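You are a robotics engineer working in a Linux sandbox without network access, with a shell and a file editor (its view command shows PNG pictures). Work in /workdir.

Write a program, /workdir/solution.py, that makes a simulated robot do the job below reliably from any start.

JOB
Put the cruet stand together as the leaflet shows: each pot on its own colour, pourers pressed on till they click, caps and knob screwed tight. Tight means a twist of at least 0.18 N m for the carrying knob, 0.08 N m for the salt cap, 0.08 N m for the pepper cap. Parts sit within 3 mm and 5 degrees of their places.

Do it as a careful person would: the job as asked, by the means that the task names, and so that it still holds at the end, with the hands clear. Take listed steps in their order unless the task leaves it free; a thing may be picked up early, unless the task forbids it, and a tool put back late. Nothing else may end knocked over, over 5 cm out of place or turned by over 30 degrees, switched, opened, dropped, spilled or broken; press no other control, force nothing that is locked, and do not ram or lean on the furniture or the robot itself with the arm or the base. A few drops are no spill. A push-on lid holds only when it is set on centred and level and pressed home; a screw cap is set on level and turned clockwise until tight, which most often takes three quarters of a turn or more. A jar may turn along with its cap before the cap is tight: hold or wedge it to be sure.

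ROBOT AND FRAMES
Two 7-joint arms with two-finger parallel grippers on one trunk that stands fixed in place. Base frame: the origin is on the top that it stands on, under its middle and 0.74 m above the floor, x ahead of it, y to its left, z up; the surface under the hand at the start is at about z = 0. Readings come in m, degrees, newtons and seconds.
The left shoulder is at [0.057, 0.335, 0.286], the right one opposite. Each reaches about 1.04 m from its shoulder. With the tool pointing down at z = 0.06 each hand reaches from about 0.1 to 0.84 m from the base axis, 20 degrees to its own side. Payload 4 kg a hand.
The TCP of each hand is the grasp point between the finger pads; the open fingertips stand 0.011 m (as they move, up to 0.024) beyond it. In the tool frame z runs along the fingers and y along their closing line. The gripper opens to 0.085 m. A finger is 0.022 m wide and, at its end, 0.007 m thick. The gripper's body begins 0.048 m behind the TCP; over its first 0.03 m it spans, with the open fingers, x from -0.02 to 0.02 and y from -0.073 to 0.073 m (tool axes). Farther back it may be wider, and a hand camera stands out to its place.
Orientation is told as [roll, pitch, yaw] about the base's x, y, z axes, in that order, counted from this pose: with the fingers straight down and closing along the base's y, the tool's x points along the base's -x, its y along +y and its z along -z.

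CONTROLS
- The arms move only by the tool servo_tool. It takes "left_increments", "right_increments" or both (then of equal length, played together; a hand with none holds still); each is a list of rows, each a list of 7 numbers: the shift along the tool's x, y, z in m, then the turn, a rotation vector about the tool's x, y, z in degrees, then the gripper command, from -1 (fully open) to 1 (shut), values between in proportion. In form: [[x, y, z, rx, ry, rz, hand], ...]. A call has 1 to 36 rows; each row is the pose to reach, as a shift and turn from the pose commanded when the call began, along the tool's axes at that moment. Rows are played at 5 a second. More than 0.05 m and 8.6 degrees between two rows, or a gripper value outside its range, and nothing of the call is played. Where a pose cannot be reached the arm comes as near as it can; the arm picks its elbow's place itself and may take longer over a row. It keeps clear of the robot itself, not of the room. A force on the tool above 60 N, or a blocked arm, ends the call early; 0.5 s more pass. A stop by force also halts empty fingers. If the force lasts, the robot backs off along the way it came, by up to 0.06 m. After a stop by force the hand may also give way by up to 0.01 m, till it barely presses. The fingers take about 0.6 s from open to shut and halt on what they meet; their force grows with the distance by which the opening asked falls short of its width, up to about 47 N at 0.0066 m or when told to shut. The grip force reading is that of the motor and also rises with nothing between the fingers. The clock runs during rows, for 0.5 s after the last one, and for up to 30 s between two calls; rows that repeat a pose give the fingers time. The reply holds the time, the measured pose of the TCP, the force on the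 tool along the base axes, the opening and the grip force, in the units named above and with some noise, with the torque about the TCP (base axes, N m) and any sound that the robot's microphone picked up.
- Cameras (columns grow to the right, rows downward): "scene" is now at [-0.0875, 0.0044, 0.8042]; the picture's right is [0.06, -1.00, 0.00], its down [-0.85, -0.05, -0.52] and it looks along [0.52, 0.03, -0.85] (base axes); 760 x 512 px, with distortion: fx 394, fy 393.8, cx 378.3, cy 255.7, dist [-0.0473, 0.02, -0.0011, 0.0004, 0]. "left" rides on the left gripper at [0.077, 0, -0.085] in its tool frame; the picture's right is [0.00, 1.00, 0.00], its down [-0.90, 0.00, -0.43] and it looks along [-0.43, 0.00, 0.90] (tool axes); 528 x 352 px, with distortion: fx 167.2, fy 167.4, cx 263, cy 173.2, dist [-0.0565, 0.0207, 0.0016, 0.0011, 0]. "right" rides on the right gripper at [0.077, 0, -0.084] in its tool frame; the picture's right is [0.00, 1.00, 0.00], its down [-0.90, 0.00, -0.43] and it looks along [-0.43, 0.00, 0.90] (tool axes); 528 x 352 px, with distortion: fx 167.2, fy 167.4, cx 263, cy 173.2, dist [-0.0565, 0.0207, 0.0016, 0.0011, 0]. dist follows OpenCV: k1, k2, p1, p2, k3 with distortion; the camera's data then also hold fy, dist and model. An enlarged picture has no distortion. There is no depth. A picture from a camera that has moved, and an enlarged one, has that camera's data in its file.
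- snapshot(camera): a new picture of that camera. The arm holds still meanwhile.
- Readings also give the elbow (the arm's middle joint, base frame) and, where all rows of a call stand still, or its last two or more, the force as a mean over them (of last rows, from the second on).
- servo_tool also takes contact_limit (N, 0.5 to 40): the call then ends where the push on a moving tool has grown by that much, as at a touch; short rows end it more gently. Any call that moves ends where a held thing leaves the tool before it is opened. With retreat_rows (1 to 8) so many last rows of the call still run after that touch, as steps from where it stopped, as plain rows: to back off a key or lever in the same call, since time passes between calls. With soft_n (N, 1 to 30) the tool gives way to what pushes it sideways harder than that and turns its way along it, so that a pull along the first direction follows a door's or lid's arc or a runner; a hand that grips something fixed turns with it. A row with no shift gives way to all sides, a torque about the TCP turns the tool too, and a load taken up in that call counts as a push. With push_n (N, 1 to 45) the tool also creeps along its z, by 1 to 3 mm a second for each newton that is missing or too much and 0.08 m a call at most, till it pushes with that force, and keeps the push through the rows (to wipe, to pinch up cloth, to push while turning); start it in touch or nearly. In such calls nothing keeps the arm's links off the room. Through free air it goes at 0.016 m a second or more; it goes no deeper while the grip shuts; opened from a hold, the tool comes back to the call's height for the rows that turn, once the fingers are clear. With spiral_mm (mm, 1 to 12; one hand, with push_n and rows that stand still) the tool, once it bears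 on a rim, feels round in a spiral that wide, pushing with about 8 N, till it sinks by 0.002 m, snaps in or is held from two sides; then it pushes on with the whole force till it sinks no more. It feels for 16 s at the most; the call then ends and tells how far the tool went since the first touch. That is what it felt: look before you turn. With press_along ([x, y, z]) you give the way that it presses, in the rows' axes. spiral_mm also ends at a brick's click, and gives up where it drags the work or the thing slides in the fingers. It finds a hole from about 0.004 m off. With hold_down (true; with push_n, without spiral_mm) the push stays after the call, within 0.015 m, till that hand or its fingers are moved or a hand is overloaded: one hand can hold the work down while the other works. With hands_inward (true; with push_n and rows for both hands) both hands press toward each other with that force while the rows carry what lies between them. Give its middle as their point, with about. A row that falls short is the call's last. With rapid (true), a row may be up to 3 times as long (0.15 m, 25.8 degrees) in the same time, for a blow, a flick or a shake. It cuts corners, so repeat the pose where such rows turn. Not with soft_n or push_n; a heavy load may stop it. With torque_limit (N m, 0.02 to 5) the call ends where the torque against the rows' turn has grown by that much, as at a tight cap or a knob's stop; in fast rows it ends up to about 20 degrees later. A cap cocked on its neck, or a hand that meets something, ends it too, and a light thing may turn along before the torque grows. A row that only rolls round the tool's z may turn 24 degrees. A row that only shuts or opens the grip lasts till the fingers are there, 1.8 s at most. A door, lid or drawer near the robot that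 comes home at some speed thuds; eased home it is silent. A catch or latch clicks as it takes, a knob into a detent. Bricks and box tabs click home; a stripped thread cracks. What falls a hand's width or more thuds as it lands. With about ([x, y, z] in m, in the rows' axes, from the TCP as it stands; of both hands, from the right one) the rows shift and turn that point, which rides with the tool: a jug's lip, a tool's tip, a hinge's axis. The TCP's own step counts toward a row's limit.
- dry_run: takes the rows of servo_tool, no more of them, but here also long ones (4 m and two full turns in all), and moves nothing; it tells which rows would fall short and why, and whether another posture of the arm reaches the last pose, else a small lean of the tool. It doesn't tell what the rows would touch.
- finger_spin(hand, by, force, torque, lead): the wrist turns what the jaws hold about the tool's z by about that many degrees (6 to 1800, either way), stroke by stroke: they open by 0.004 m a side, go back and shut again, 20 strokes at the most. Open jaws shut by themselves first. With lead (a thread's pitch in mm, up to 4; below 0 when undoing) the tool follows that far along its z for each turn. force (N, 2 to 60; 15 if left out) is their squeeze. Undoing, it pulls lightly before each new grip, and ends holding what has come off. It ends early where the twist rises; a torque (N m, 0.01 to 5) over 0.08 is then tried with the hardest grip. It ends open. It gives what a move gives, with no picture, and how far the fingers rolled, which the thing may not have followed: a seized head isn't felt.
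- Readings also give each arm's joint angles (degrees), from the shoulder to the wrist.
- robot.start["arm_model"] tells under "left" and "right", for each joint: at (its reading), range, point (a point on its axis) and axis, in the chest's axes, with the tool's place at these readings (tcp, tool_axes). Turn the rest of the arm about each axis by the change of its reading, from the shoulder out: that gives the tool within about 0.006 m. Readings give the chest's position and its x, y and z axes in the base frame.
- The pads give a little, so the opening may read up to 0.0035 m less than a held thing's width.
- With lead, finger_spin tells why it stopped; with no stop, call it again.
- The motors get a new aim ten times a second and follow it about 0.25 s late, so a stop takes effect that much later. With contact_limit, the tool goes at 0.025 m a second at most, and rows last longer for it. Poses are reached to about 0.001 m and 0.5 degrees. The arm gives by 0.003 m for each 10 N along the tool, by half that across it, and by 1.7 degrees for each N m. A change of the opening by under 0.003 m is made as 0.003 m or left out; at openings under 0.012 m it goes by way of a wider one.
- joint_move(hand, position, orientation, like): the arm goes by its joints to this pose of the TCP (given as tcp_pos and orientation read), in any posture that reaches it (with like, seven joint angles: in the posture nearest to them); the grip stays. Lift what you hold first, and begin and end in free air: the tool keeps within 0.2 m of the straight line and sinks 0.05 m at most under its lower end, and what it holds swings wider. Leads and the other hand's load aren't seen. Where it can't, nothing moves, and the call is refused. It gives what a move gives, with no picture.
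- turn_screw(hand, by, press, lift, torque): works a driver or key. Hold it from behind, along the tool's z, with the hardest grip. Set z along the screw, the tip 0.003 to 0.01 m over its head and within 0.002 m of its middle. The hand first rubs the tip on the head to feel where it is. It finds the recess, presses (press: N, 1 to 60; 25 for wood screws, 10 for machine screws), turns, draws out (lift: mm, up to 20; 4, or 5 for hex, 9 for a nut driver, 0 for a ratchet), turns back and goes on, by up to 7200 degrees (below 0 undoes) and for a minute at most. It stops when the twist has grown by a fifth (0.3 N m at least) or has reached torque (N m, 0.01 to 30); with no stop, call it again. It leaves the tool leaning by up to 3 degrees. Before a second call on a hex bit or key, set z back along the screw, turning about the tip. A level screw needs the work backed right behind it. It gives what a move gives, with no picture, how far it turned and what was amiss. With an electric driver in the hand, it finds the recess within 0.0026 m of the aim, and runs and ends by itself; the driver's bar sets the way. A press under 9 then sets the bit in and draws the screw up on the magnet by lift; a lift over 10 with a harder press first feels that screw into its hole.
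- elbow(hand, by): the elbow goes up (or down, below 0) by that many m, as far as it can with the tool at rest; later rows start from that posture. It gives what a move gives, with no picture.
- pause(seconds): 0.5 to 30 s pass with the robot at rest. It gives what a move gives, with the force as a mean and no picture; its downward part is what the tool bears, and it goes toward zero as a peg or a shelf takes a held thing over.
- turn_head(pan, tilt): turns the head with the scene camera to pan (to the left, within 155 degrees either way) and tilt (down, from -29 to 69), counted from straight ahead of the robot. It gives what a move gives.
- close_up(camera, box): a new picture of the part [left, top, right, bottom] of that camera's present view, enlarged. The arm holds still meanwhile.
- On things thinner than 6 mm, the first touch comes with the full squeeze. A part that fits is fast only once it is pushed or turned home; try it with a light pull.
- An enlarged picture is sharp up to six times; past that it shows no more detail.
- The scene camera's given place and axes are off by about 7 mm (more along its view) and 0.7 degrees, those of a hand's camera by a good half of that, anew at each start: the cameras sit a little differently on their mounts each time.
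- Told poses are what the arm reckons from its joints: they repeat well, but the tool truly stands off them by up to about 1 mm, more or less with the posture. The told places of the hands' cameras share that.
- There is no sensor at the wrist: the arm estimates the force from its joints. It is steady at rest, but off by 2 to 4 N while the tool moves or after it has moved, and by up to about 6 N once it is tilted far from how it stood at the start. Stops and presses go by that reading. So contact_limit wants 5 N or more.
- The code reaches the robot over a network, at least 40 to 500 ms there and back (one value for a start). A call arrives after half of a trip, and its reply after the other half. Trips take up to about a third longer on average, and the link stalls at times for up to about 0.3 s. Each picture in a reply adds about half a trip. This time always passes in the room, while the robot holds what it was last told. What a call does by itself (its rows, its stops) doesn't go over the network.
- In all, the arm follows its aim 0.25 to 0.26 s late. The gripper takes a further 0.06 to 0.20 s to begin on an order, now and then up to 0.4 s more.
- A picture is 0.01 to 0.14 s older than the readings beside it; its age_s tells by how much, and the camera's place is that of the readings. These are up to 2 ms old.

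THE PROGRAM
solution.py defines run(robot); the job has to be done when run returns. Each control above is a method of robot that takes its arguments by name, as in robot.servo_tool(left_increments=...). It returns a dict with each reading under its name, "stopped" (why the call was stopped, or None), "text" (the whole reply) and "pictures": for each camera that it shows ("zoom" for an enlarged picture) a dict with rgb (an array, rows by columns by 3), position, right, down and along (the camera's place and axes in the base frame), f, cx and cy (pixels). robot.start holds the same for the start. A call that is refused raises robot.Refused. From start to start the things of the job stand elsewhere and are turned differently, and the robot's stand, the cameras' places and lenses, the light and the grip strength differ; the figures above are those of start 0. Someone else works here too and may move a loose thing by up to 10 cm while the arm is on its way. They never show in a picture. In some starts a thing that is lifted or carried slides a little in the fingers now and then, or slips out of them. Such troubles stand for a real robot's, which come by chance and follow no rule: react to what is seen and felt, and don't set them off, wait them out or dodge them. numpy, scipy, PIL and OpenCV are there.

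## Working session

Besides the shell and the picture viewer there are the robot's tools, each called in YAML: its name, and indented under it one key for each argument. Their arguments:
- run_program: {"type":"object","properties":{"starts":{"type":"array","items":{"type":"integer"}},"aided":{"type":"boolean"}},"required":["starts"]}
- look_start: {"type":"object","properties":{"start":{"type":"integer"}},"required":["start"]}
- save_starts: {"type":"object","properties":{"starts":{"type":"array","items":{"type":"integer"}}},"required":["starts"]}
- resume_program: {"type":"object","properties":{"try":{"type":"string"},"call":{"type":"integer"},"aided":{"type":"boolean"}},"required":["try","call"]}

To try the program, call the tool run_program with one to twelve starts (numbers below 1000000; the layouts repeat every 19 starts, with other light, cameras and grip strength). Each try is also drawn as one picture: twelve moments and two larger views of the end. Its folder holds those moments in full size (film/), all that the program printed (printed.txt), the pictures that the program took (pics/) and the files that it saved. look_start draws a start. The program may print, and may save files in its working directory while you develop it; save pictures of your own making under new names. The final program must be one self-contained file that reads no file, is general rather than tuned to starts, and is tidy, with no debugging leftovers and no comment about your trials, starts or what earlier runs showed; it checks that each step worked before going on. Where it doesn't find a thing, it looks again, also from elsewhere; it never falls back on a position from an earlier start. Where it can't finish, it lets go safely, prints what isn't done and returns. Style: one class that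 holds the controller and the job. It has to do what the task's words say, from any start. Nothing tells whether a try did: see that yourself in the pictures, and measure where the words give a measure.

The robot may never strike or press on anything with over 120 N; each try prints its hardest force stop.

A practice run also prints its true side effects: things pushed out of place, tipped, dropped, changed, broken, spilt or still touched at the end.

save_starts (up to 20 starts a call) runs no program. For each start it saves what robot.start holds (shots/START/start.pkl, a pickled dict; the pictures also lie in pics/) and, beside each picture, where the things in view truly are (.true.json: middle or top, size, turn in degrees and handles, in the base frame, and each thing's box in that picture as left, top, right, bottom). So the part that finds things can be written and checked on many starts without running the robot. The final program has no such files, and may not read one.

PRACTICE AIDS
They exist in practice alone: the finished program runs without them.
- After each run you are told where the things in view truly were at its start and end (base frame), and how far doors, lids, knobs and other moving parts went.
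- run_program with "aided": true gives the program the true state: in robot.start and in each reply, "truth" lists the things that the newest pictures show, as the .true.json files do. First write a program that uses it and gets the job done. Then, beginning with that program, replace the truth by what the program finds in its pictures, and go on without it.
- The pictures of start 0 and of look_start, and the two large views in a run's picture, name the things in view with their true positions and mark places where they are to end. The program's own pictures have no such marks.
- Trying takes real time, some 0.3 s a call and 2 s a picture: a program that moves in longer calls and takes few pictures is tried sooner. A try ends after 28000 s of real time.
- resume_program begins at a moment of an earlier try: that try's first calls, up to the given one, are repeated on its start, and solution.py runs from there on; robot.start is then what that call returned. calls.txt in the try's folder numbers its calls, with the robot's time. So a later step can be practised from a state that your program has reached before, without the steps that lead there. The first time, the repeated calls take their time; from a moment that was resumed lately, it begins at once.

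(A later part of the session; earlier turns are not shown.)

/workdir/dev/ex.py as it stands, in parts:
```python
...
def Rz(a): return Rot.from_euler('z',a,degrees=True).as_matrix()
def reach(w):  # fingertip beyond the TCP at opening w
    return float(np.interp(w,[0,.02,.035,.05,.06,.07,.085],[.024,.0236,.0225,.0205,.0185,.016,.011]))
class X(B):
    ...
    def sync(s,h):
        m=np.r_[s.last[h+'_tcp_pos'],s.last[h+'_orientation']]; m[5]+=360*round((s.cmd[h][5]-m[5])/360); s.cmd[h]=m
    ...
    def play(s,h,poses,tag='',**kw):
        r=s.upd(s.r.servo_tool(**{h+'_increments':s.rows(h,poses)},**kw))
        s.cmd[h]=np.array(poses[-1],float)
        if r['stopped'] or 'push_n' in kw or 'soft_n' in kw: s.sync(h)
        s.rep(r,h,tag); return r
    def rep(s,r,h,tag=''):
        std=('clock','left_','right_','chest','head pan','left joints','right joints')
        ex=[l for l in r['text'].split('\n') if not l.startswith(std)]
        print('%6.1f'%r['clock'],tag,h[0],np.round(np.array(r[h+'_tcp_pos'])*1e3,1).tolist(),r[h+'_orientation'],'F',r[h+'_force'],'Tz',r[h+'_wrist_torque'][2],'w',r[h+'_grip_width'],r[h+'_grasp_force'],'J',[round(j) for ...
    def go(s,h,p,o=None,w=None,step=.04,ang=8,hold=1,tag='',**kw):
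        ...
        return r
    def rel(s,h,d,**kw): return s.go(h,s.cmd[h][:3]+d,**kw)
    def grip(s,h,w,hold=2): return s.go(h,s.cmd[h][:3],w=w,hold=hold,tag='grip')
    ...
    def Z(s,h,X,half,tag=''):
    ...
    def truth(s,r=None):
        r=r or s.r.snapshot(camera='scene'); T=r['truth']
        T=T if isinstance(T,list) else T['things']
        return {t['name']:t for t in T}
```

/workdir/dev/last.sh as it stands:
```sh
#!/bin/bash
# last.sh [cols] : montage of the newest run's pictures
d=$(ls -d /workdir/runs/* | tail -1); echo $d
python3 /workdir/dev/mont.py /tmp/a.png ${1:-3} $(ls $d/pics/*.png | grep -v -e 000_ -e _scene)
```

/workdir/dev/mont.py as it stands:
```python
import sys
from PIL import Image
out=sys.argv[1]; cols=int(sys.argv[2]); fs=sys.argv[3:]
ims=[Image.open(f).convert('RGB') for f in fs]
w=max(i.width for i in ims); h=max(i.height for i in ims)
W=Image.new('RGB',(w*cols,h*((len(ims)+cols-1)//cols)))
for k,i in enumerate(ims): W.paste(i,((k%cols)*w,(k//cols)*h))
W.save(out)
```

View /tmp/a.png

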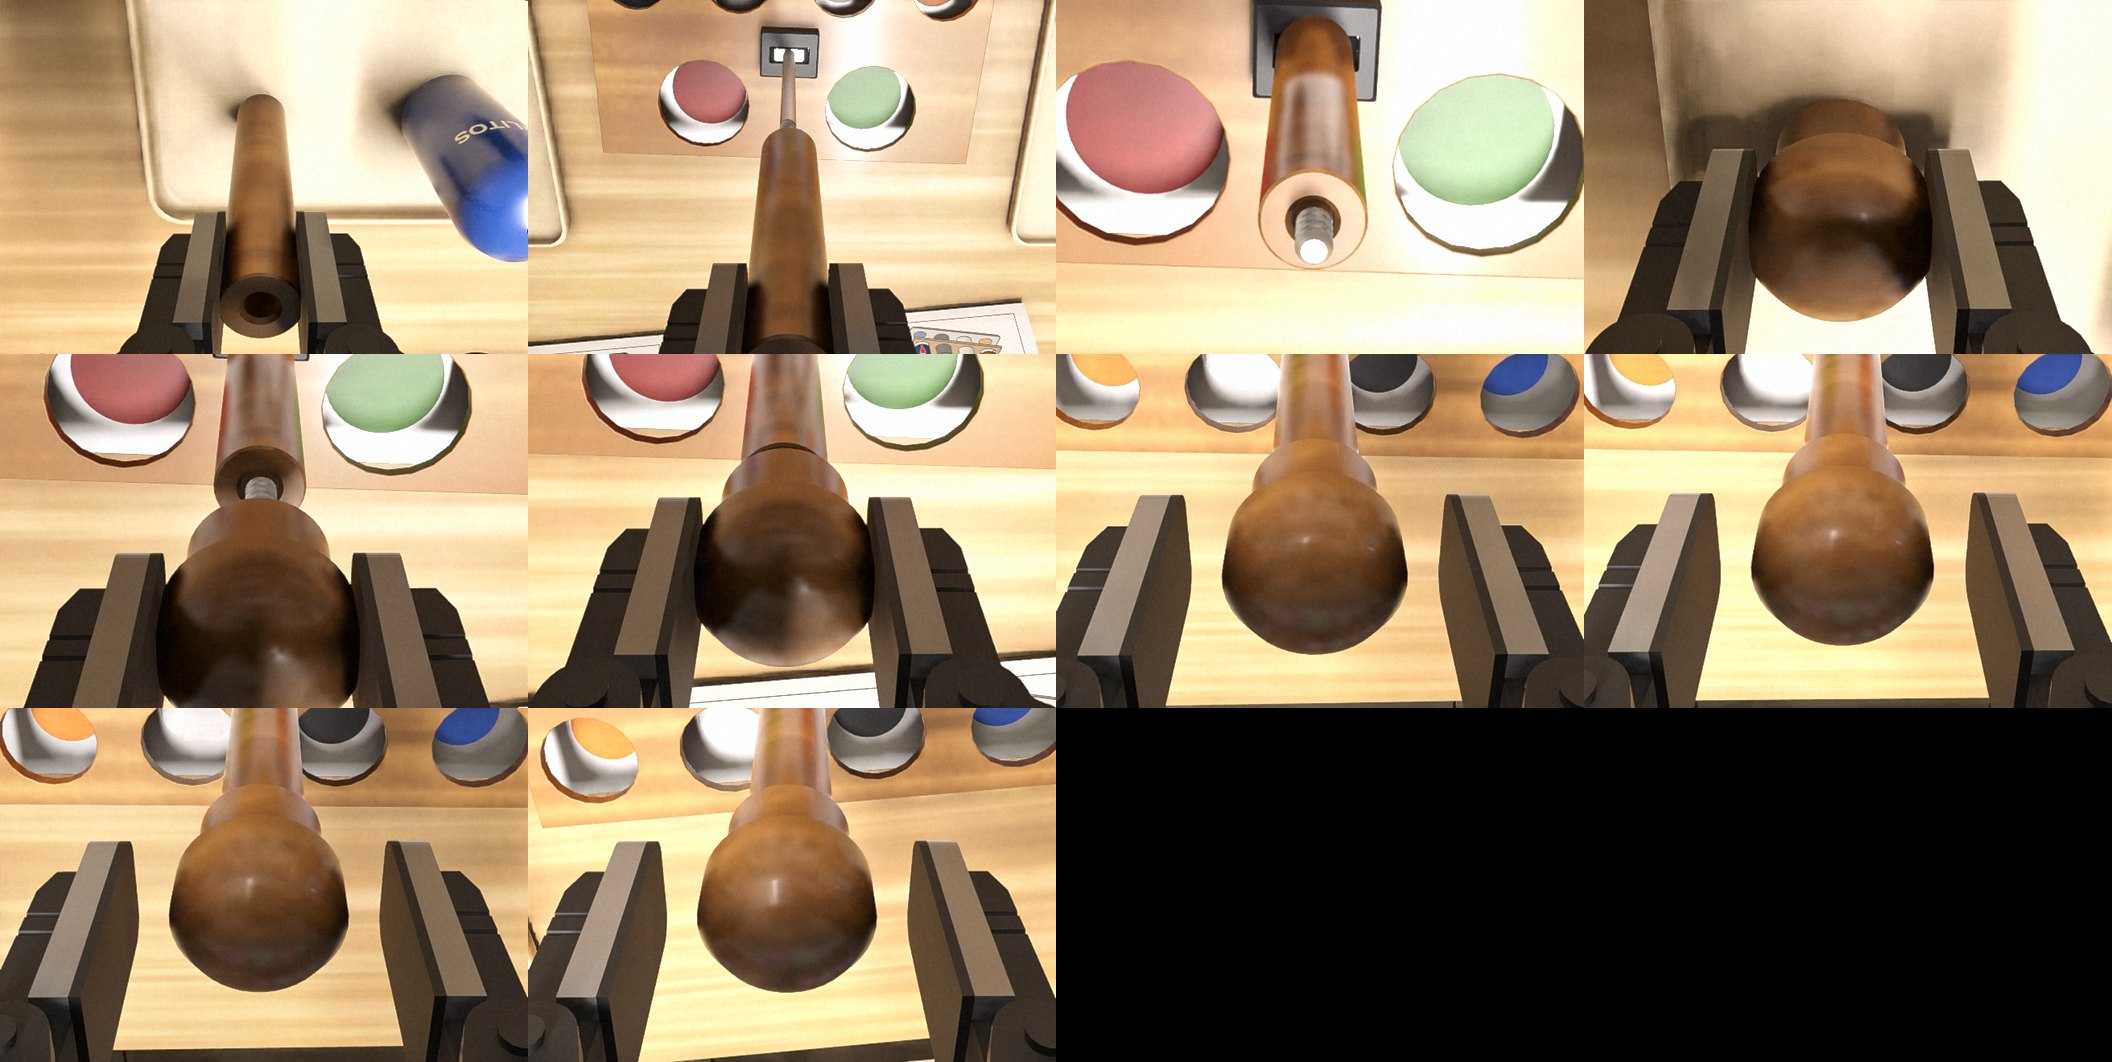

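```bash
cd /workdir; tail -3 runs/009*/calls.txt
python3 - <<'EOF'
import re
s=open('dev/ex.py').read()
s=s.replace("""ex=[l for l in r['text'].split('\\n') if not l.startswith(std)]""","""ex=[l.replace('the force on the tool changed by as much as was asked; the commanded pose now lies on the row\\'s line, as far along as the tool got','TOUCH') for l in r['text'].split('\\n') if not l.startswith(std)]""")
s=s.replace(""",'J',[round(j) for j in r[h+'_joint angles']],ex""",""",ex""")
open('dev/ex.py','w').write(s)
EOF
cat > solution.py <<'EOF'
import sys,os
sys.path.insert(0,'/workdir/dev')
from ex import *
def run(robot):
    b=X(robot,{'left':0}); h='left'
    F=np.array([.4923,-.0295,0]); fy=88; RF=Rz(fy)
    b.rel(h,[0,0,.08]); b.go(h,[.45,.35,.3],[0,0,180])
    h='right'
    def T(*n):
        t=b.truth()
        for k in n: print('    ',k,t[k]['centre'],t[k]['yaw'],t[k]['tilt'],t[k]['foot_top_z'])
    for name,C,u,off in(('oil cruet',[.553,-.352,0],-.046,0),('vinegar cruet',[.553,-.228,0],.046,.002)):
        C=np.array(C); H=F+RF@[u,.032,0]
        yaw=np.degrees(np.arctan2(*(F-H)[1::-1])); yaw=(yaw+280)%360-280   # camera away from the post
        b.go(h,C+[0,0,.2],[0,0,yaw],w=.05)
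        zg=.004+.091+reach(.025)
        b.go(h,C+[0,0,zg],step=.03); b.grip(h,0)
        b.go(h,C+[0,0,zg+.13],step=.03)
        b.go(h,H+[0,0,zg+.13],step=.03); b.go(h,H+[off,0,zg+.036],step=.02,hold=2); b.Z(h,H+[0,0,.07],.05)
        b.go(h,H+[off,0,zg-.003],step=.004,contact_limit=5)
        if b.cmd[h][2]>zg+.01:
            b.play(h,[b.cmd[h]]*10,'spiral',push_n=10,spiral_mm=4)
            b.Z(h,H+[0,0,.07],.05)
        T(name,'cruet stand foot')
        b.grip(h,.05); b.rel(h,[0,0,.12])
    for name,C,u in(('oil pourer',[.613,-.318,0],-.046),('vinegar pourer',[.613,-.262,0],.046)):
        t=b.truth(); C=np.array(t[name]['centre'])*[1,1,0]; H=np.array(t[name.replace('pourer','cruet')]['centre'])*[1,1,0]
        yaw=np.degrees(np.arctan2(*(F-H)[1::-1])); yaw=(yaw+280)%360-280
        b.go(h,C+[0,0,.23],[0,0,-180+90-0],w=.045)
        zg=.004+.003+reach(.026)
        b.go(h,C+[0,0,zg],step=.03); b.grip(h,0); b.Z(h,C+[0,0,.02],.03)
        b.go(h,C+[0,0,.24],step=.03)
        b.go(h,H+[0,0,.24],[0,0,yaw]); b.go(h,H+[0,0,zg+.118],hold=2,step=.02)
        b.go(h,H+[0,0,zg+.098],step=.003,contact_limit=6); T(name)
        b.play(h,[b.cmd[h]]*10,'push',push_n=15);T(name)
        b.play(h,[b.cmd[h]]*10,'push',push_n=25);T(name)
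        b.play(h,[b.cmd[h]]*10,'push',push_n=35);T(name); b.Z(h,H+[0,0,.11],.03)
        b.grip(h,.045); b.rel(h,[0,0,.1]); T(name)
    b.go(h,[.45,-.3,.3],[0,0,-180],w=.085)
EOF
```

```text
56 285.4 s finger_spin
57 285.8 s close_up
58 286.4 s snapshot
```

resume_program:
  try: "009_start3"
  call: 56
  aided: true

```text
start 3: the program ran to its end; ended at 447 s after 70 calls; force stops 0; side effects: none; picture: runs/010_start3/film.png
truly, at the start (base frame, m): cruet stand foot middle [0.492, -0.03, 0.079], turned 88.0 degrees; holder plate middle [0.437, -0.29, 0.012], turned 90.0 degrees; handle sleeve middle [0.4, 0.3, 0.054], turned 90.0 degrees; oil cruet middle [0.553, -0.352, 0.059], turned 90.0 degrees; vinegar cruet middle [0.553, -0.228, 0.059], turned 90.0 degrees; salt shaker middle [0.47, 0.16, 0.034], turned 90.0 degrees; pepper shaker middle [0.47, 0.23, 0.034], turned 90.0 degrees; piri-piri bottle middle [0.4, 0.16, 0.047], turned 90.0 degrees; toothpick pot middle [0.4, 0.23, 0.041], turned 90.0 degrees; carrying knob middle [0.51, 0.314, 0.019], turned 113.0 degrees; oil pourer middle [0.613, -0.318, 0.023], turned 90.0 degrees; vinegar pourer middle [0.613, -0.262, 0.023], turned 90.0 degrees; salt cap middle [0.545, 0.16, 0.011], turned 90.0 degrees; pepper cap middle [0.529, 0.223, 0.011], turned 91.0 degrees; shaker tray middle [0.505, 0.23, 0.013], turned 90.0 degrees; cruet stand leaflet middle [0.186, 0.003, 0.133], turned 96.0 degrees
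truly, at the end (base frame, m): cruet stand foot middle [0.493, -0.029, 0.079], turned 88.0 degrees; holder plate middle [0.493, -0.03, 0.038], turned 88.0 degrees; handle sleeve middle [0.493, -0.029, 0.096], turned 90.0 degrees; oil cruet middle [0.311, -0.05, 0.023], turned -16.0 degrees; vinegar cruet middle [0.322, -0.162, 0.022], turned -21.0 degrees; salt shaker middle [0.47, 0.16, 0.034], turned 90.0 degrees; pepper shaker middle [0.47, 0.23, 0.034], turned 90.0 degrees; piri-piri bottle middle [0.4, 0.16, 0.047], turned 90.0 degrees; toothpick pot middle [0.4, 0.23, 0.041], turned 90.0 degrees; carrying knob middle [0.493, -0.029, 0.161], turned 104.0 degrees; oil pourer middle [0.413, -0.097, 0.022], turned -169.0 degrees; vinegar pourer middle [0.32, -0.165, 0.064], turned -141.0 degrees; salt cap middle [0.545, 0.16, 0.011], turned 90.0 degrees; pepper cap middle [0.529, 0.223, 0.011], turned 91.0 degrees; cruet tray middle [0.505, -0.29, 0.006], turned 90.0 degrees; shaker tray middle [0.505, 0.23, 0.013], turned 90.0 degrees
6.2] F [-2.7, -0.8, 0.9] Tz 0.13 w 0.0255 38.0 
     oil pourer [0.31, -0.053, 0.123] -174.0 1 [0.104, 0.142]
 386.1 push r [312.6, -52.1, 79.9] [0.3, 0.3, 6.2] F [-1.2, -0.9, 0.1] Tz 0.06 w 0.0255 37.3 
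     oil pourer [0.31, -0.053, 0.074] -174.0 1 [0.055, 0.093]
 389.6 push r [313.4, -51.9, 71.6] [0.3, 0.0, 6.4] F [-4.1, -6.3, 23.7] Tz 0.14 w 0.0255 37.7 
     oil pourer [0.31, -0.053, 0.065] -173.0 2 [0.046, 0.085]
 393.2 push r [313.4, -51.8, 71.1] [0.4, -0.1, 6.5] F [-5.7, -9.1, 35.7] Tz 0.12 w 0.0255 37.9 
     oil pourer [0.31, -0.053, 0.065] -173.0 2 [0.045, 0.085]
 396.7 grip r [313.5, -51.9, 71.1] [0.4, -0.1, 6.5] F [-1.5, -0.9, 0.0] Tz 0.07 w 0.0452 0.1 
 398.4  r [313.4, -51.7, 157.4] [0.1, 0.2, 6.5] F [-1.4, -2.3, 0.1] Tz -0.06 w 0.0452 0.0 
     oil pourer [0.413, -0.097, 0.022] -169.0 22 [-0.001, 0.046]
 403.7  r [613.6, -262.3, 215.7] [-0.5, -0.2, -90.2] F [-2.0, -1.1, -0.5] Tz 0.07 w 0.0452 0.1 
 406.7  r [614.2, -263.4, 26.5] [0.1, -0.2, -90.2] F [-4.2, -2.5, 20.6] Tz 0.01 w 0.0432 5.5 
 409.4 grip r [614.8, -262.2, 28.6] [0.1, -0.1, -90.1] F [-5.8, -2.5, 22.2] Tz -0.06 w 0.0255 33.0 
 412.6  r [613.2, -261.6, 226.7] [-0.4, -0.2, -90.1] F [-1.1, -1.8, 2.4] Tz -0.06 w 0.0255 32.7 
 417.0  r [322.5, -161.3, 226.9] [-0.3, 0.4, 37.7] F [-2.4, -0.1, 1.3] Tz 0.0 w 0.0255 32.4 
 419.3  r [321.8, -161.7, 135.1] [-0.2, 0.4, 37.6] F [-1.1, -1.5, -0.1] Tz 0.03 w 0.0255 31.9 
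 421.8  r [321.9, -161.9, 114.8] [-0.2, 0.4, 37.6] F [-0.9, -1.3, -0.3] Tz -0.08 w 0.0255 32.9 
     vinegar pourer [0.32, -0.164, 0.11] -142.0 1 [0.09, 0.129]
 425.4 push r [321.8, -162.1, 69.8] [-0.2, 0.1, 37.7] F [-1.9, -4.3, 16.9] Tz 0.16 w 0.0255 32.7 
     vinegar pourer [0.32, -0.164, 0.064] -142.0 0 [0.045, 0.084]
 428.9 push r [321.8, -162.2, 69.4] [-0.1, 0.0, 37.7] F [-2.7, -5.2, 25.1] Tz 0.18 w 0.0255 32.2 
     vinegar pourer [0.32, -0.164, 0.064] -142.0 2 [0.045, 0.084]
 432.5 push r [322.0, -162.3, 69.0] [0.4, -0.1, 37.9] F [-3.9, -7.6, 35.8] Tz 0.28 w 0.0255 32.9 
     vinegar pourer [0.32, -0.164, 0.064] -141.0 3 [0.044, 0.084]
 436.6 grip r [321.8, -162.5, 69.4] [0.4, -0.1, 37.9] F [-0.4, -1.6, 0.2] Tz 0.07 w 0.0452 0.0 
 438.4  r [321.5, -161.5, 156.3] [0.0, 0.2, 37.9] F [-0.8, -1.5, 0.8] Tz 0.11 w 0.0452 0.0 
     vinegar pourer [0.32, -0.165, 0.064] -141.0 3 [0.044, 0.084]
 444.0  r [413.6, -258.2, 250.4] [0.5, -0.6, -118.1] F [-2.4, -1.2, 1.1] Tz 0.05 w 0.0853 0.0 
 446.7  r [449.4, -297.6, 289.1] [0.6, 0.0, 180.0] F [-1.8, -1.5, 0.9] Tz 0.01 w 0.0853 0.0
```

```bash
cd /workdir; dev/last.sh 4; cut -c1-420 runs/010*/printed.txt; tail -1 runs/010*/calls.txt
```

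```text
/workdir/runs/010_start3
 286.9  l [492.1, -29.5, 263.0] [-0.6, -0.6, -7.8] F [1.0, -2.3, -0.1] Tz 0.19 w 0.0444 0.1 
 291.8  l [456.2, 287.0, 294.5] [-0.2, -0.3, 149.0] F [-0.7, -0.4, -0.8] Tz 0.06 w 0.0444 0.0 
 293.8  l [448.9, 349.9, 300.8] [-0.2, -0.1, -179.7] F [1.8, -1.7, 0.3] Tz 0.1 w 0.0444 0.0 
 298.7  r [518.4, -335.2, 232.7] [-0.1, 0.0, -24.5] F [-2.4, -1.4, 1.1] Tz 0.01 w 0.0499 0.0 
 302.0  r [550.9, -351.5, 200.9] [0.1, 0.0, 50.1] F [-1.8, -1.1, 0.1] Tz 0.01 w 0.0499 0.0 ['right hand out of reach, approached as far as the arm can: row 10 (row 10: joint 6, 7 at its end (1 is at the shoulder); short by 0.002 m and 3.0 degrees)']
 303.7  r [551.1, -350.8, 119.2] [0.0, 0.1, 50.2] F [-1.7, -1.6, 0.4] Tz 0.11 w 0.0499 0.1 
 305.7 grip r [551.2, -350.8, 119.4] [0.0, 0.1, 50.2] F [-1.8, -1.8, 0.5] Tz 0.09 w 0.0249 37.7 
 307.6  r [549.2, -350.0, 222.4] [-0.1, -0.1, 49.8] F [-2.3, -1.8, -0.7] Tz -0.02 w 0.0249 37.7 ['right hand out of reach, approached as far as the arm can: row 5 (row 5: joint 6, 7 at its end (1 is at the shoulder); short by 0.027 m and 0.0 degrees)']
 310.8  r [471.3, -67.0, 222.1] [-0.1, -0.1, 49.8] F [-2.3, 0.4, -3.0] Tz 0.08 w 0.0249 37.4 
 313.1  r [472.9, -67.7, 148.5] [-0.5, -0.8, 49.8] F [-7.0, -8.7, 41.0] Tz 0.03 w 0.0249 38.0 
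 315.1  r [472.4, -67.2, 148.4] [-0.3, -0.4, 49.8] F [-1.5, -1.8, 2.3] Tz 0.12 w 0.0249 37.5 ['stopped in row 2 (right hand): TOUCH']
 332.7 spiral r [472.3, -67.1, 148.8] [-0.4, -0.3, 52.0] F [-1.2, -2.5, 7.5] Tz -0.01 w 0.0244 37.7 ['the right tool went since the first touch: [-0.0001, 0.0001, 0.0003]']
     oil cruet [0.473, -0.067, 0.09] 89.0 1 [0.035, 0.145]
     cruet stand foot [0.492, -0.029, 0.079] 88.0 0 [0.0, 0.157]
 336.3 grip r [472.0, -66.9, 148.7] [-0.4, -0.3, 52.1] F [-2.9, -0.8, 0.1] Tz 0.0 w 0.0505 0.0 
 338.0  r [470.4, -66.9, 264.9] [-0.4, -0.3, 52.1] F [-1.5, -1.4, 0.3] Tz -0.04 w 0.0505 0.1 
 342.0  r [551.2, -227.9, 196.2] [-0.2, 0.2, -57.3] F [-2.2, -1.0, -1.7] Tz 0.11 w 0.0505 0.0 
 343.7  r [550.1, -227.7, 113.5] [-0.3, 0.2, -57.2] F [-0.3, -1.4, 1.0] Tz -0.18 w 0.0505 0.0 
 345.6 grip r [550.9, -227.6, 117.6] [-0.3, 0.1, -57.2] F [-1.3, -2.1, 7.7] Tz 0.06 w 0.0244 37.7 
 347.8  r [550.9, -228.0, 244.3] [-0.2, 0.1, -57.2] F [-1.2, -0.6, -0.7] Tz 0.07 w 0.0244 38.2 
 350.7  r [459.7, 15.2, 246.0] [-0.9, -0.6, -57.8] F [-4.4, -7.5, 4.2] Tz -0.35 w 0.0249 38.2 
 353.2  r [457.3, 22.3, 150.9] [0.0, -0.1, -56.9] F [-3.8, 1.6, 0.1] Tz -0.05 w 0.0 29.3 ['stopped in row 7 (right hand): the held thing left the tool; the commanded pose is now the measured one']
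 357.1  r [461.4, 20.3, 116.9] [0.3, -0.4, -56.9] F [-4.8, 0.9, -0.3] Tz -0.01 w 0.0 28.7 ['stopped in row 11 (right hand): TOUCH']
     vinegar cruet [0.483, -0.011, 0.133] 3.0 171 [0.073, 0.192]
     cruet stand foot [0.505, -0.03, 0.086] 88.0 8 [-0.002, 0.173]
 360.5 grip r [461.8, 20.6, 116.9] [0.4, -0.5, -56.7] F [-1.0, -0.5, 0.2] Tz -0.1 w 0.0496 0.1 
 362.3  r [464.2, 18.0, 237.6] [0.0, -0.3, -57.2] F [-1.3, -0.6, 0.7] Tz 0.02 w 0.0496 0.1 
 366.2  r [615.5, -320.7, 229.6] [-0.2, 0.1, -89.8] F [-2.4, 0.9, 1.0] Tz 0.06 w 0.0447 0.0 
 368.7  r [615.0, -320.6, 29.1] [-0.2, -0.1, -90.2] F [-2.7, -0.9, 3.2] Tz 0.01 w 0.0447 0.0 
 370.7 grip r [615.2, -320.7, 29.5] [-0.2, -0.1, -90.2] F [-2.8, -0.9, 3.1] Tz 0.02 w 0.0255 38.0 
 373.9  r [615.1, -320.8, 239.6] [-0.2, -0.1, -90.2] F [-1.6, -1.4, -0.7] Tz -0.12 w 0.0255 37.9 
 377.6  r [313.5, -52.1, 241.0] [0.3, 0.3, 6.3] F [-0.9, 0.7, -0.3] Tz -0.1 w 0.0255 37.4 
 379.9  r [313.6, -51.9, 148.9] [0.3, 0.3, 6.2] F [-2.7, -1.4, 1.3] Tz 0.1 w 0.0255 37.9 
 382.5  r [313.3, -52.3, 129.0] [0.3, 0.3, 6.2] F [-2.7, -0.8, 0.9] Tz 0.13 w 0.0255 38.0 
     oil pourer [0.31, -0.053, 0.123] -174.0 1 [0.104, 0.142]
 386.1 push r [312.6, -52.1, 79.9] [0.3, 0.3, 6.2] F [-1.2, -0.9, 0.1] Tz 0.06 w 0.0255 37.3 
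     oil pourer [0.31, -0.053, 0.074] -174.0 1 [0.055, 0.093]
 389.6 push r [313.4, -51.9, 71.6] [0.3, 0.0, 6.4] F [-4.1, -6.3, 23.7] Tz 0.14 w 0.0255 37.7 
     oil pourer [0.31, -0.053, 0.065] -173.0 2 [0.046, 0.085]
 393.2 push r [313.4, -51.8, 71.1] [0.4, -0.1, 6.5] F [-5.7, -9.1, 35.7] Tz 0.12 w 0.0255 37.9 
     oil pourer [0.31, -0.053, 0.065] -173.0 2 [0.045, 0.085]
 396.7 grip r [313.5, -51.9, 71.1] [0.4, -0.1, 6.5] F [-1.5, -0.9, 0.0] Tz 0.07 w 0.0452 0.1 
 398.4  r [313.4, -51.7, 157.4] [0.1, 0.2, 6.5] F [-1.4, -2.3, 0.1] Tz -0.06 w 0.0452 0.0 
     oil pourer [0.413, -0.097, 0.022] -169.0 22 [-0.001, 0.046]
 403.7  r [613.6, -262.3, 215.7] [-0.5, -0.2, -90.2] F [-2.0, -1.1, -0.5] Tz 0.07 w 0.0452 0.1 
 406.7  r [614.2, -263.4, 26.5] [0.1, -0.2, -90.2] F [-4.2, -2.5, 20.6] Tz 0.01 w 0.0432 5.5 
 409.4 grip r [614.8, -262.2, 28.6] [0.1, -0.1, -90.1] F [-5.8, -2.5, 22.2] Tz -0.06 w 0.0255 33.0 
 412.6  r [613.2, -261.6, 226.7] [-0.4, -0.2, -90.1] F [-1.1, -1.8, 2.4] Tz -0.06 w 0.0255 32.7 
 417.0  r [322.5, -161.3, 226.9] [-0.3, 0.4, 37.7] F [-2.4, -0.1, 1.3] Tz 0.0 w 0.0255 32.4 
 419.3  r [321.8, -161.7, 135.1] [-0.2, 0.4, 37.6] F [-1.1, -1.5, -0.1] Tz 0.03 w 0.0255 31.9 
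 421.8  r [321.9, -161.9, 114.8] [-0.2, 0.4, 37.6] F [-0.9, -1.3, -0.3] Tz -0.08 w 0.0255 32.9 
     vinegar pourer [0.32, -0.164, 0.11] -142.0 1 [0.09, 0.129]
 425.4 push r [321.8, -162.1, 69.8] [-0.2, 0.1, 37.7] F [-1.9, -4.3, 16.9] Tz 0.16 w 0.0255 32.7 
     vinegar pourer [0.32, -0.164, 0.064] -142.0 0 [0.045, 0.084]
 428.9 push r [321.8, -162.2, 69.4] [-0.1, 0.0, 37.7] F [-2.7, -5.2, 25.1] Tz 0.18 w 0.0255 32.2 
     vinegar pourer [0.32, -0.164, 0.064] -142.0 2 [0.045, 0.084]
 432.5 push r [322.0, -162.3, 69.0] [0.4, -0.1, 37.9] F [-3.9, -7.6, 35.8] Tz 0.28 w 0.0255 32.9 
     vinegar pourer [0.32, -0.164, 0.064] -141.0 3 [0.044, 0.084]
 436.6 grip r [321.8, -162.5, 69.4] [0.4, -0.1, 37.9] F [-0.4, -1.6, 0.2] Tz 0.07 w 0.0452 0.0 
 438.4  r [321.5, -161.5, 156.3] [0.0, 0.2, 37.9] F [-0.8, -1.5, 0.8] Tz 0.11 w 0.0452 0.0 
     vinegar pourer [0.32, -0.165, 0.064] -141.0 3 [0.044, 0.084]
 444.0  r [413.6, -258.2, 250.4] [0.5, -0.6, -118.1] F [-2.4, -1.2, 1.1] Tz 0.05 w 0.0853 0.0 
 446.7  r [449.4, -297.6, 289.1] [0.6, 0.0, 180.0] F [-1.8, -1.5, 0.9] Tz 0.01 w 0.0853 0.0 
126 446.7 s servo_tool
```

```bash
cd /workdir; 
python3 - <<'EOF'
s=open('dev/ex.py').read()
s=s.replace("""        if r['stopped'] or 'push_n' in kw or 'soft_n' in kw: s.sync(h)
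""","""        s.sync(h)
        if 'out of reach' in r['text']: s.rep(r,h,tag); raise RuntimeError('reach')
""")
s=s.replace("    def rel(s","""    def fine(s,h,p,o=None,**kw):
        o=s.cmd[h][3:].copy() if o is None else o
        for i in range(3):
            r=s.go(h,p,o,hold=2,tag='fine',**kw)
            if np.abs(s.cmd[h][:3]-p).max()<.00035 and np.abs(s.cmd[h][3:]-o).max()<.25: break
        return r
    def T(s,*n):
        t=s.truth()
        for k in n: print('    ',k,t[k]['centre'],t[k]['yaw'],t[k]['tilt'],t[k]['foot_top_z'])
        return t
    def rel(s""")
open('dev/ex.py','w').write(s)
EOF
cat > solution.py <<'EOF'
import sys,os
sys.path.insert(0,'/workdir/dev')
from ex import *
def run(robot):
    b=X(robot,{'left':0}); h='left'; T=b.T
    F=np.array([.4925,-.0295,0]); fy=88; RF=Rz(fy)
    b.rel(h,[0,0,.08]); b.go(h,[.45,.35,.3],[0,0,180])
    h='right'
    for name,C,u,off in(('oil cruet',[.553,-.352,0],-.046,0),('vinegar cruet',[.553,-.228,0],.046,.002)):
        C=np.array(C); H=F+RF@[u,.032,0]
        yaw=np.degrees(np.arctan2(*(F-H)[1::-1])); yaw=yaw if yaw<0 else yaw-180
        o=[0,0,yaw]
        b.go(h,C+[0,0,.2],o,w=.05)
        zg=.004+.091+reach(.025)
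        b.fine(h,C+[0,0,zg],o,step=.03); b.grip(h,0)
        b.go(h,C+[0,0,zg+.13],o,step=.03)
        b.go(h,H+[0,0,zg+.13],o,step=.03); b.fine(h,H+[off,0,zg+.036],o,step=.02); b.Z(h,H+[0,0,.07],.05)
        b.go(h,H+[off,0,zg-.003],o,step=.004,contact_limit=5)
        if b.cmd[h][2]>zg+.01:
            b.play(h,[b.cmd[h]]*10,'spiral',push_n=10,spiral_mm=4)
            b.Z(h,H+[0,0,.07],.05)
        T(name,'cruet stand foot')
        b.grip(h,.05); b.rel(h,[0,0,.12])
    for name,C,u in(('oil pourer',[.613,-.318,0],-.046),('vinegar pourer',[.613,-.262,0],.046)):
        t=b.truth(); C=np.array(t[name]['centre'])*[1,1,0]; H=np.array(t[name.replace('pourer','cruet')]['centre'])*[1,1,0]
        yaw=np.degrees(np.arctan2(*(F-H)[1::-1])); yaw=yaw if yaw<0 else yaw-180
        o=[0,0,-180]
        b.go(h,C+[0,0,.23],o,w=.04)
        zg=.004+.003+reach(.026)
        b.fine(h,C+[0,0,zg],o,step=.03); b.grip(h,0); b.Z(h,C+[0,0,.02],.03)
        b.go(h,C+[0,0,.24],o,step=.03); o=[0,0,yaw]
        b.go(h,H+[0,0,.24],o); b.fine(h,H+[0,0,zg+.118],o,step=.02)
        b.go(h,H+[0,0,zg+.098],o,step=.003,contact_limit=6); T(name)
        b.play(h,[b.cmd[h]]*10,'push',push_n=15);T(name)
        b.play(h,[b.cmd[h]]*10,'push',push_n=25);T(name)
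        b.play(h,[b.cmd[h]]*10,'push',push_n=35);T(name); b.Z(h,H+[0,0,.11],.03)
        b.grip(h,.045); b.rel(h,[0,0,.1]); T(name)
    b.go(h,[.45,-.3,.3],[0,0,-180],w=.085)
    print(' '*1600)
EOF
```

```text
(no output)
```

resume_program:
  try: "009_start3"
  call: 56
  aided: true

```text
start 3: the program crashed; ended at 406 s after 63 calls; force stops 0; side effects: none; picture: runs/011_start3/film.png
truly, at the start (base frame, m): cruet stand foot middle [0.492, -0.03, 0.079], turned 88.0 degrees; holder plate middle [0.437, -0.29, 0.012], turned 90.0 degrees; handle sleeve middle [0.4, 0.3, 0.054], turned 90.0 degrees; oil cruet middle [0.553, -0.352, 0.059], turned 90.0 degrees; vinegar cruet middle [0.553, -0.228, 0.059], turned 90.0 degrees; salt shaker middle [0.47, 0.16, 0.034], turned 90.0 degrees; pepper shaker middle [0.47, 0.23, 0.034], turned 90.0 degrees; piri-piri bottle middle [0.4, 0.16, 0.047], turned 90.0 degrees; toothpick pot middle [0.4, 0.23, 0.041], turned 90.0 degrees; carrying knob middle [0.51, 0.314, 0.019], turned 113.0 degrees; oil pourer middle [0.613, -0.318, 0.023], turned 90.0 degrees; vinegar pourer middle [0.613, -0.262, 0.023], turned 90.0 degrees; salt cap middle [0.545, 0.16, 0.011], turned 90.0 degrees; pepper cap middle [0.529, 0.223, 0.011], turned 91.0 degrees; shaker tray middle [0.505, 0.23, 0.013], turned 90.0 degrees; cruet stand leaflet middle [0.186, 0.003, 0.133], turned 96.0 degrees
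truly, at the end (base frame, m): cruet stand foot middle [0.492, -0.029, 0.079], turned 88.0 degrees; holder plate middle [0.492, -0.029, 0.038], turned 88.0 degrees; handle sleeve middle [0.492, -0.029, 0.096], turned 90.0 degrees; oil cruet middle [0.46, -0.074, 0.061], turned 86.0 degrees; vinegar cruet middle [0.668, 0.051, 0.022], turned -71.0 degrees; salt shaker middle [0.47, 0.16, 0.034], turned 90.0 degrees; pepper shaker middle [0.47, 0.23, 0.034], turned 90.0 degrees; piri-piri bottle middle [0.4, 0.16, 0.047], turned 90.0 degrees; toothpick pot middle [0.4, 0.23, 0.041], turned 90.0 degrees; carrying knob middle [0.492, -0.029, 0.161], turned 104.0 degrees; oil pourer middle [0.46, -0.074, 0.125], turned 142.0 degrees; vinegar pourer middle [0.609, -0.36, 0.023], turned 85.0 degrees; salt cap middle [0.545, 0.16, 0.011], turned 90.0 degrees; pepper cap middle [0.529, 0.223, 0.011], turned 91.0 degrees; shaker tray middle [0.505, 0.23, 0.013], turned 90.0 degrees; cruet tray middle [0.505, -0.29, 0.006], turned 90.0 degrees
128.0] F [-1.4, 0.2, 0.4] Tz 0.04 w 0.0261 38.5 
 372.0  r [458.5, -73.9, 133.4] [-0.2, 0.0, -128.0] F [-2.0, -0.7, 2.0] Tz -0.03 w 0.0261 38.0 ['stopped in row 7 (right hand): TOUCH']
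     oil pourer [0.459, -0.074, 0.126] 142.0 0 [0.107, 0.145]
 375.6 push r [458.9, -73.1, 133.1] [0.3, 0.0, -128.0] F [-5.0, -1.8, 14.8] Tz -0.09 w 0.0261 37.7 
     oil pourer [0.459, -0.074, 0.126] 142.0 1 [0.107, 0.145]
 379.2 push r [460.2, -72.5, 132.0] [0.5, 0.3, -127.9] F [-5.9, -2.9, 23.8] Tz -0.07 w 0.0261 38.0 ['heard: snap']
     oil pourer [0.461, -0.073, 0.125] 142.0 1 [0.106, 0.145]
 382.7 push r [460.7, -71.9, 119.3] [0.3, 0.9, -127.8] F [-7.2, -2.8, 33.1] Tz 0.05 w 0.0255 38.0 
     oil pourer [0.46, -0.073, 0.125] 142.0 0 [0.106, 0.144]
 386.3 grip r [460.7, -72.2, 119.5] [0.2, 0.9, -127.9] F [-2.7, -0.3, 0.3] Tz -0.06 w 0.0455 0.1 
 388.0  r [459.4, -72.7, 201.8] [0.2, 0.2, -127.9] F [-1.1, -1.2, 1.1] Tz -0.02 w 0.0455 0.1 
     oil pourer [0.46, -0.074, 0.125] 142.0 0 [0.106, 0.144]
 391.9  r [613.7, -262.2, 230.1] [0.0, -0.2, -179.7] F [-1.1, -1.3, 1.1] Tz 0.08 w 0.0403 0.0 
 394.7 fine r [613.0, -261.6, 29.6] [0.0, -0.1, 179.9] F [-1.8, -1.0, 1.4] Tz 0.01 w 0.0403 0.2 
 396.2 fine r [613.2, -262.6, 29.8] [0.0, -0.1, 179.9] F [-1.5, -0.3, 1.6] Tz 0.11 w 0.0403 0.0 
 397.7 fine r [612.7, -261.6, 31.2] [0.0, -0.1, 179.9] F [-2.5, -0.6, 1.5] Tz 0.09 w 0.0403 0.1 
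 399.6 grip r [612.6, -261.7, 31.2] [0.0, 0.4, 179.9] F [-2.7, -0.5, 1.1] Tz -0.08 w 0.0 26.1 
 402.8  r [613.8, -261.5, 240.6] [0.0, -0.1, 179.9] F [-1.4, -1.5, 0.6] Tz 0.09 w 0.0 26.2 
 405.8  r [658.3, 8.1, 238.1] [0.2, 0.1, -158.7] F [-3.2, -1.4, -0.3] Tz -0.07 w 0.0 26.3 ['right hand out of reach, approached as far as the arm can: row 7 (row 7: joint 4 at its end (1 is at the shoulder); short by 0.005 m and 0.0 degrees)']
Traceback (most recent call last):
  File "solution.py", line 32, in run
    b.go(h,H+[0,0,.24],o); b.fine(h,H+[0,0,zg+.118],o,step=.02)
    ~~~~^^^^^^^^^^^^^^^^^
  File "/workdir/dev/ex.py", line 35, in go
    r=s.play(h,P[i:i+k],tag,**kw)
  File "/workdir/dev/ex.py", line 22, in play
    if 'out of reach' in r['text']: s.rep(r,h,tag); raise RuntimeError('reach')
                                                    ^^^^^^^^^^^^^^^^^^^^^^^^^^^
RuntimeError: reach
```

```bash
cd /workdir; dev/last.sh 4; cut -c1-220 runs/011*/printed.txt | tail -n +4| grep -v '^ *$'; tail -1 runs/011*/calls.txt
```

```text
/workdir/runs/011_start3
 296.4  r [552.5, -352.0, 199.7] [0.0, 0.0, -126.7] F [-2.2, 1.1, 0.0] Tz -0.15 w 0.0499 0.1 
 298.4 fine r [552.9, -352.2, 118.1] [0.0, 0.0, -126.7] F [-0.8, -1.5, 2.0] Tz 0.07 w 0.0499 0.0 
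 300.3 grip r [553.0, -352.2, 118.4] [0.1, 0.0, -126.7] F [-0.5, -1.5, 2.1] Tz 0.07 w 0.0244 38.0 
 302.4  r [553.0, -352.1, 248.4] [0.1, 0.0, -127.2] F [-2.1, -1.6, -0.8] Tz -0.15 w 0.0244 37.7 
 305.6  r [458.2, -74.1, 249.0] [-0.2, 0.4, -126.8] F [-2.2, 0.1, -2.1] Tz -0.2 w 0.0244 38.0 
 307.9 fine r [458.7, -74.7, 153.7] [-0.2, -0.3, -126.8] F [-2.6, -1.3, -0.1] Tz -0.02 w 0.0244 38.7 
 309.5 fine r [458.9, -74.9, 154.8] [0.1, 0.0, -126.8] F [-1.8, -1.7, -0.6] Tz -0.06 w 0.0244 37.5 
 311.0 fine r [458.9, -74.9, 154.8] [0.1, 0.0, -126.8] F [-1.8, -1.6, -0.5] Tz -0.06 w 0.0244 38.4 
 314.8  r [459.3, -73.8, 120.3] [0.1, 0.0, -126.7] F [-1.0, -1.4, 1.5] Tz 0.16 w 0.0244 38.0 ['stopped in row 11 (right hand): TOUCH']
     oil cruet [0.46, -0.074, 0.061] 90.0 0 [0.006, 0.116]
     cruet stand foot [0.492, -0.029, 0.079] 88.0 0 [0.0, 0.157]
 317.3 grip r [459.3, -73.7, 120.3] [0.1, 0.0, -126.7] F [-0.7, -0.9, 1.1] Tz 0.17 w 0.0505 0.1 
 319.0  r [458.7, -73.6, 240.2] [0.2, 0.1, -126.8] F [-2.3, -0.3, 1.6] Tz -0.01 w 0.0505 0.0 
 322.0  r [553.8, -228.0, 200.5] [0.0, -0.1, -57.1] F [-2.3, -1.3, -0.9] Tz 0.0 w 0.0505 0.1 
 323.9 fine r [552.2, -228.2, 117.8] [-0.1, -0.1, -57.2] F [-1.3, -1.0, 0.5] Tz -0.27 w 0.0505 0.0 
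 325.4 fine r [553.1, -227.2, 118.0] [-0.1, -0.1, -57.2] F [-1.8, -1.4, 0.2] Tz -0.08 w 0.0505 0.1 
 327.0 fine r [553.4, -228.5, 118.1] [0.2, 0.3, -57.2] F [-2.9, -0.7, 0.2] Tz -0.15 w 0.0505 0.1 
 328.9 grip r [553.4, -228.5, 118.1] [0.2, 0.3, -57.2] F [-2.6, -0.8, 0.3] Tz -0.13 w 0.0244 38.0 
 331.0  r [553.1, -228.1, 249.0] [0.0, 0.0, -57.2] F [-1.9, -1.3, -2.4] Tz -0.09 w 0.0244 37.8 
 334.0  r [459.9, 14.7, 249.8] [-1.0, -0.9, -57.9] F [-6.2, -9.0, 3.7] Tz -0.35 w 0.0249 38.3 
 335.6 fine r [465.1, 19.8, 190.4] [0.2, 0.4, -56.9] F [-0.5, -2.4, 0.5] Tz -0.07 w 0.0 29.1 ['stopped in row 4 (right hand): the held thing left the tool; the commanded pose is now the measured one']
 337.3 fine r [463.6, 17.3, 154.2] [0.1, 0.0, -57.2] F [-1.4, -0.7, -0.9] Tz -0.04 w 0.0 28.6 ['heard: thud']
 338.9 fine r [464.9, 17.3, 154.2] [0.1, 0.0, -57.2] F [-1.8, -1.6, -0.4] Tz 0.0 w 0.0 29.2 
 342.7  r [463.1, 17.9, 114.5] [0.1, 0.0, -57.2] F [-2.3, -1.6, 0.2] Tz 0.01 w 0.0 28.7 
     vinegar cruet [0.668, 0.051, 0.022] -71.0 92 [-0.012, 0.056]
     cruet stand foot [0.492, -0.029, 0.079] 88.0 0 [0.0, 0.157]
 345.3 grip r [463.3, 18.0, 114.9] [0.1, 0.0, -57.2] F [-2.3, -1.7, 0.2] Tz 0.02 w 0.0505 0.1 
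 347.0  r [463.4, 18.4, 235.4] [-0.2, -0.1, -57.2] F [-2.4, -1.7, -0.8] Tz -0.1 w 0.0505 0.1 
 352.0  r [613.8, -318.1, 229.6] [-0.2, -0.3, -179.7] F [-1.5, -0.9, 0.7] Tz 0.1 w 0.0403 0.0 
 354.8 fine r [614.1, -318.0, 30.3] [0.3, 0.2, -179.9] F [-2.4, -1.1, -0.6] Tz -0.04 w 0.0403 0.1 
 356.3 fine r [613.1, -318.1, 30.0] [-0.2, 0.2, 179.6] F [-0.7, -0.1, -1.1] Tz 0.0 w 0.0403 0.0 
 357.8 fine r [613.1, -318.1, 29.8] [-0.2, -0.3, -179.9] F [-1.2, 0.1, -0.4] Tz -0.1 w 0.0403 0.1 
 359.6 grip r [613.1, -318.1, 29.9] [-0.2, -0.3, -179.9] F [-0.9, 0.1, -0.2] Tz -0.1 w 0.0261 38.4 
 363.0  r [612.1, -317.3, 240.3] [0.1, 0.0, -180.0] F [-2.2, -1.5, -1.5] Tz -0.19 w 0.0261 37.1 
 365.7  r [457.7, -73.6, 238.4] [0.4, 0.0, -127.9] F [-0.9, -0.8, 0.2] Tz -0.06 w 0.0261 37.8 
 368.1 fine r [457.9, -74.2, 148.4] [-0.2, 0.0, -127.5] F [-1.4, 0.2, 0.9] Tz 0.16 w 0.0261 37.9 
 369.6 fine r [458.0, -74.2, 148.3] [-0.2, 0.0, -128.0] F [-1.4, 0.2, 0.4] Tz 0.04 w 0.0261 38.5 
 372.0  r [458.5, -73.9, 133.4] [-0.2, 0.0, -128.0] F [-2.0, -0.7, 2.0] Tz -0.03 w 0.0261 38.0 ['stopped in row 7 (right hand): TOUCH']
     oil pourer [0.459, -0.074, 0.126] 142.0 0 [0.107, 0.145]
 375.6 push r [458.9, -73.1, 133.1] [0.3, 0.0, -128.0] F [-5.0, -1.8, 14.8] Tz -0.09 w 0.0261 37.7 
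     oil pourer [0.459, -0.074, 0.126] 142.0 1 [0.107, 0.145]
 379.2 push r [460.2, -72.5, 132.0] [0.5, 0.3, -127.9] F [-5.9, -2.9, 23.8] Tz -0.07 w 0.0261 38.0 ['heard: snap']
     oil pourer [0.461, -0.073, 0.125] 142.0 1 [0.106, 0.145]
 382.7 push r [460.7, -71.9, 119.3] [0.3, 0.9, -127.8] F [-7.2, -2.8, 33.1] Tz 0.05 w 0.0255 38.0 
     oil pourer [0.46, -0.073, 0.125] 142.0 0 [0.106, 0.144]
 386.3 grip r [460.7, -72.2, 119.5] [0.2, 0.9, -127.9] F [-2.7, -0.3, 0.3] Tz -0.06 w 0.0455 0.1 
 388.0  r [459.4, -72.7, 201.8] [0.2, 0.2, -127.9] F [-1.1, -1.2, 1.1] Tz -0.02 w 0.0455 0.1 
     oil pourer [0.46, -0.074, 0.125] 142.0 0 [0.106, 0.144]
 391.9  r [613.7, -262.2, 230.1] [0.0, -0.2, -179.7] F [-1.1, -1.3, 1.1] Tz 0.08 w 0.0403 0.0 
 394.7 fine r [613.0, -261.6, 29.6] [0.0, -0.1, 179.9] F [-1.8, -1.0, 1.4] Tz 0.01 w 0.0403 0.2 
 396.2 fine r [613.2, -262.6, 29.8] [0.0, -0.1, 179.9] F [-1.5, -0.3, 1.6] Tz 0.11 w 0.0403 0.0 
 397.7 fine r [612.7, -261.6, 31.2] [0.0, -0.1, 179.9] F [-2.5, -0.6, 1.5] Tz 0.09 w 0.0403 0.1 
 399.6 grip r [612.6, -261.7, 31.2] [0.0, 0.4, 179.9] F [-2.7, -0.5, 1.1] Tz -0.08 w 0.0 26.1 
 402.8  r [613.8, -261.5, 240.6] [0.0, -0.1, 179.9] F [-1.4, -1.5, 0.6] Tz 0.09 w 0.0 26.2 
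 405.8  r [658.3, 8.1, 238.1] [0.2, 0.1, -158.7] F [-3.2, -1.4, -0.3] Tz -0.07 w 0.0 26.3 ['right hand out of reach, approached as far as the arm can: row 7 (row 7: joint 4 at its end (1 is at the shoulder); short by 0.0
Traceback (most recent call last):
  File "solution.py", line 32, in run
    b.go(h,H+[0,0,.24],o); b.fine(h,H+[0,0,zg+.118],o,step=.02)
    ~~~~^^^^^^^^^^^^^^^^^
  File "/workdir/dev/ex.py", line 35, in go
    r=s.play(h,P[i:i+k],tag,**kw)
  File "/workdir/dev/ex.py", line 22, in play
    if 'out of reach' in r['text']: s.rep(r,h,tag); raise RuntimeError('reach')
                                                    ^^^^^^^^^^^^^^^^^^^^^^^^^^^
RuntimeError: reach
119 405.8 s servo_tool
```

```bash
cd /workdir; cat > solution.py <<'EOF'
import sys,os
sys.path.insert(0,'/workdir/dev')
from ex import *
def run(robot):
    b=X(robot,{'left':0}); h='left'; T=b.T
    F=np.array([.4925,-.0295,0]); fy=88; RF=Rz(fy)
    b.rel(h,[0,0,.08]); b.go(h,[.45,.35,.3],[0,0,180])
    h='right'
    for name,C,u,off in(('oil cruet',[.553,-.352,0],-.046,.0012),('vinegar cruet',[.553,-.228,0],.046,.0025)):
        C=np.array(C); H=F+RF@[u,.032,0]
        yaw=np.degrees(np.arctan2(*(F-H)[1::-1])); yaw=yaw if yaw<0 else yaw-180
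        o=[0,0,yaw]
        b.go(h,C+[0,0,.2],o,w=.05)
        C=np.array(b.truth()[name]['centre'])*[1,1,0]
        zg=.004+.091+reach(.025)
        b.go(h,C+[0,0,.2],o);b.go(h,C+[0,0,zg],o,step=.03); b.grip(h,0)
        b.go(h,C+[0,0,zg+.19],o,step=.03)
        b.go(h,H+[0,0,zg+.19],o,step=.03); b.fine(h,H+[off,0,zg+.036],o,step=.02)
        b.go(h,H+[off,0,zg-.003],o,step=.004,contact_limit=5)
        if b.cmd[h][2]>zg+.01:
            b.play(h,[b.cmd[h]]*10,'spiral',push_n=10,spiral_mm=4)
        T(name,'cruet stand foot')
        b.grip(h,.05); b.rel(h,[0,0,.12])
    for name,C,u in(('oil pourer',[.613,-.318,0],-.046),('vinegar pourer',[.613,-.262,0],.046)):
        t=b.truth(); C=np.array(t[name]['centre'])*[1,1,0]; H=np.array(t[name.replace('pourer','cruet')]['centre'])*[1,1,0]
        yaw=np.degrees(np.arctan2(*(F-H)[1::-1])); yaw=yaw if yaw<0 else yaw-180
        o=[0,0,-180]
        b.go(h,C+[0,0,.23],o,w=.04)
        for i in range(2):
            C=np.array(T(name)[name]['centre'])*[1,1,0];b.go(h,C+[0,0,.08],o)
        zg=.004+.003+reach(.026)
        b.go(h,C+[0,0,zg],o,step=.03); b.grip(h,0)
        b.go(h,C+[0,0,.24],o,step=.03); o=[0,0,yaw]
        b.go(h,H+[0,0,.24],o); b.fine(h,H+[0,0,zg+.118],o,step=.02)
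        b.go(h,H+[0,0,zg+.098],o,step=.003,contact_limit=6); T(name)
        b.grip(h,.036); b.go(h,H+[0,0,.107+.021+.0235],o); b.grip(h,.012)
        b.go(h,H+[0,0,.107+.005+.0235],o,step=.003,contact_limit=6)
        b.Z(h,H+[0,0,.12],.03)
        for f in (15,20,25,30,40):
            b.play(h,[b.cmd[h]]*6,'push',push_n=f)
        T(name)
        b.rel(h,[0,0,.1]); T(name)
    b.go(h,[.45,-.15,.33],[0,0,-180],w=.034)
    b.go('left',[.45,.08,.36],[0,-45,270])
    b.Z('left',[.45,-.15,.40],.13,'gy')
    b.go(h,[.45,-.15,.33],[0,0,-90])
    b.Z('left',[.45,-.15,.40],.13,'gx')
    b.go('left',[.45,.35,.3],[0,0,180])
    b.go(h,[.45,-.3,.3],[0,0,-180],w=.085)
    print(' '*1600)
EOF
```

```text
(no output)
```

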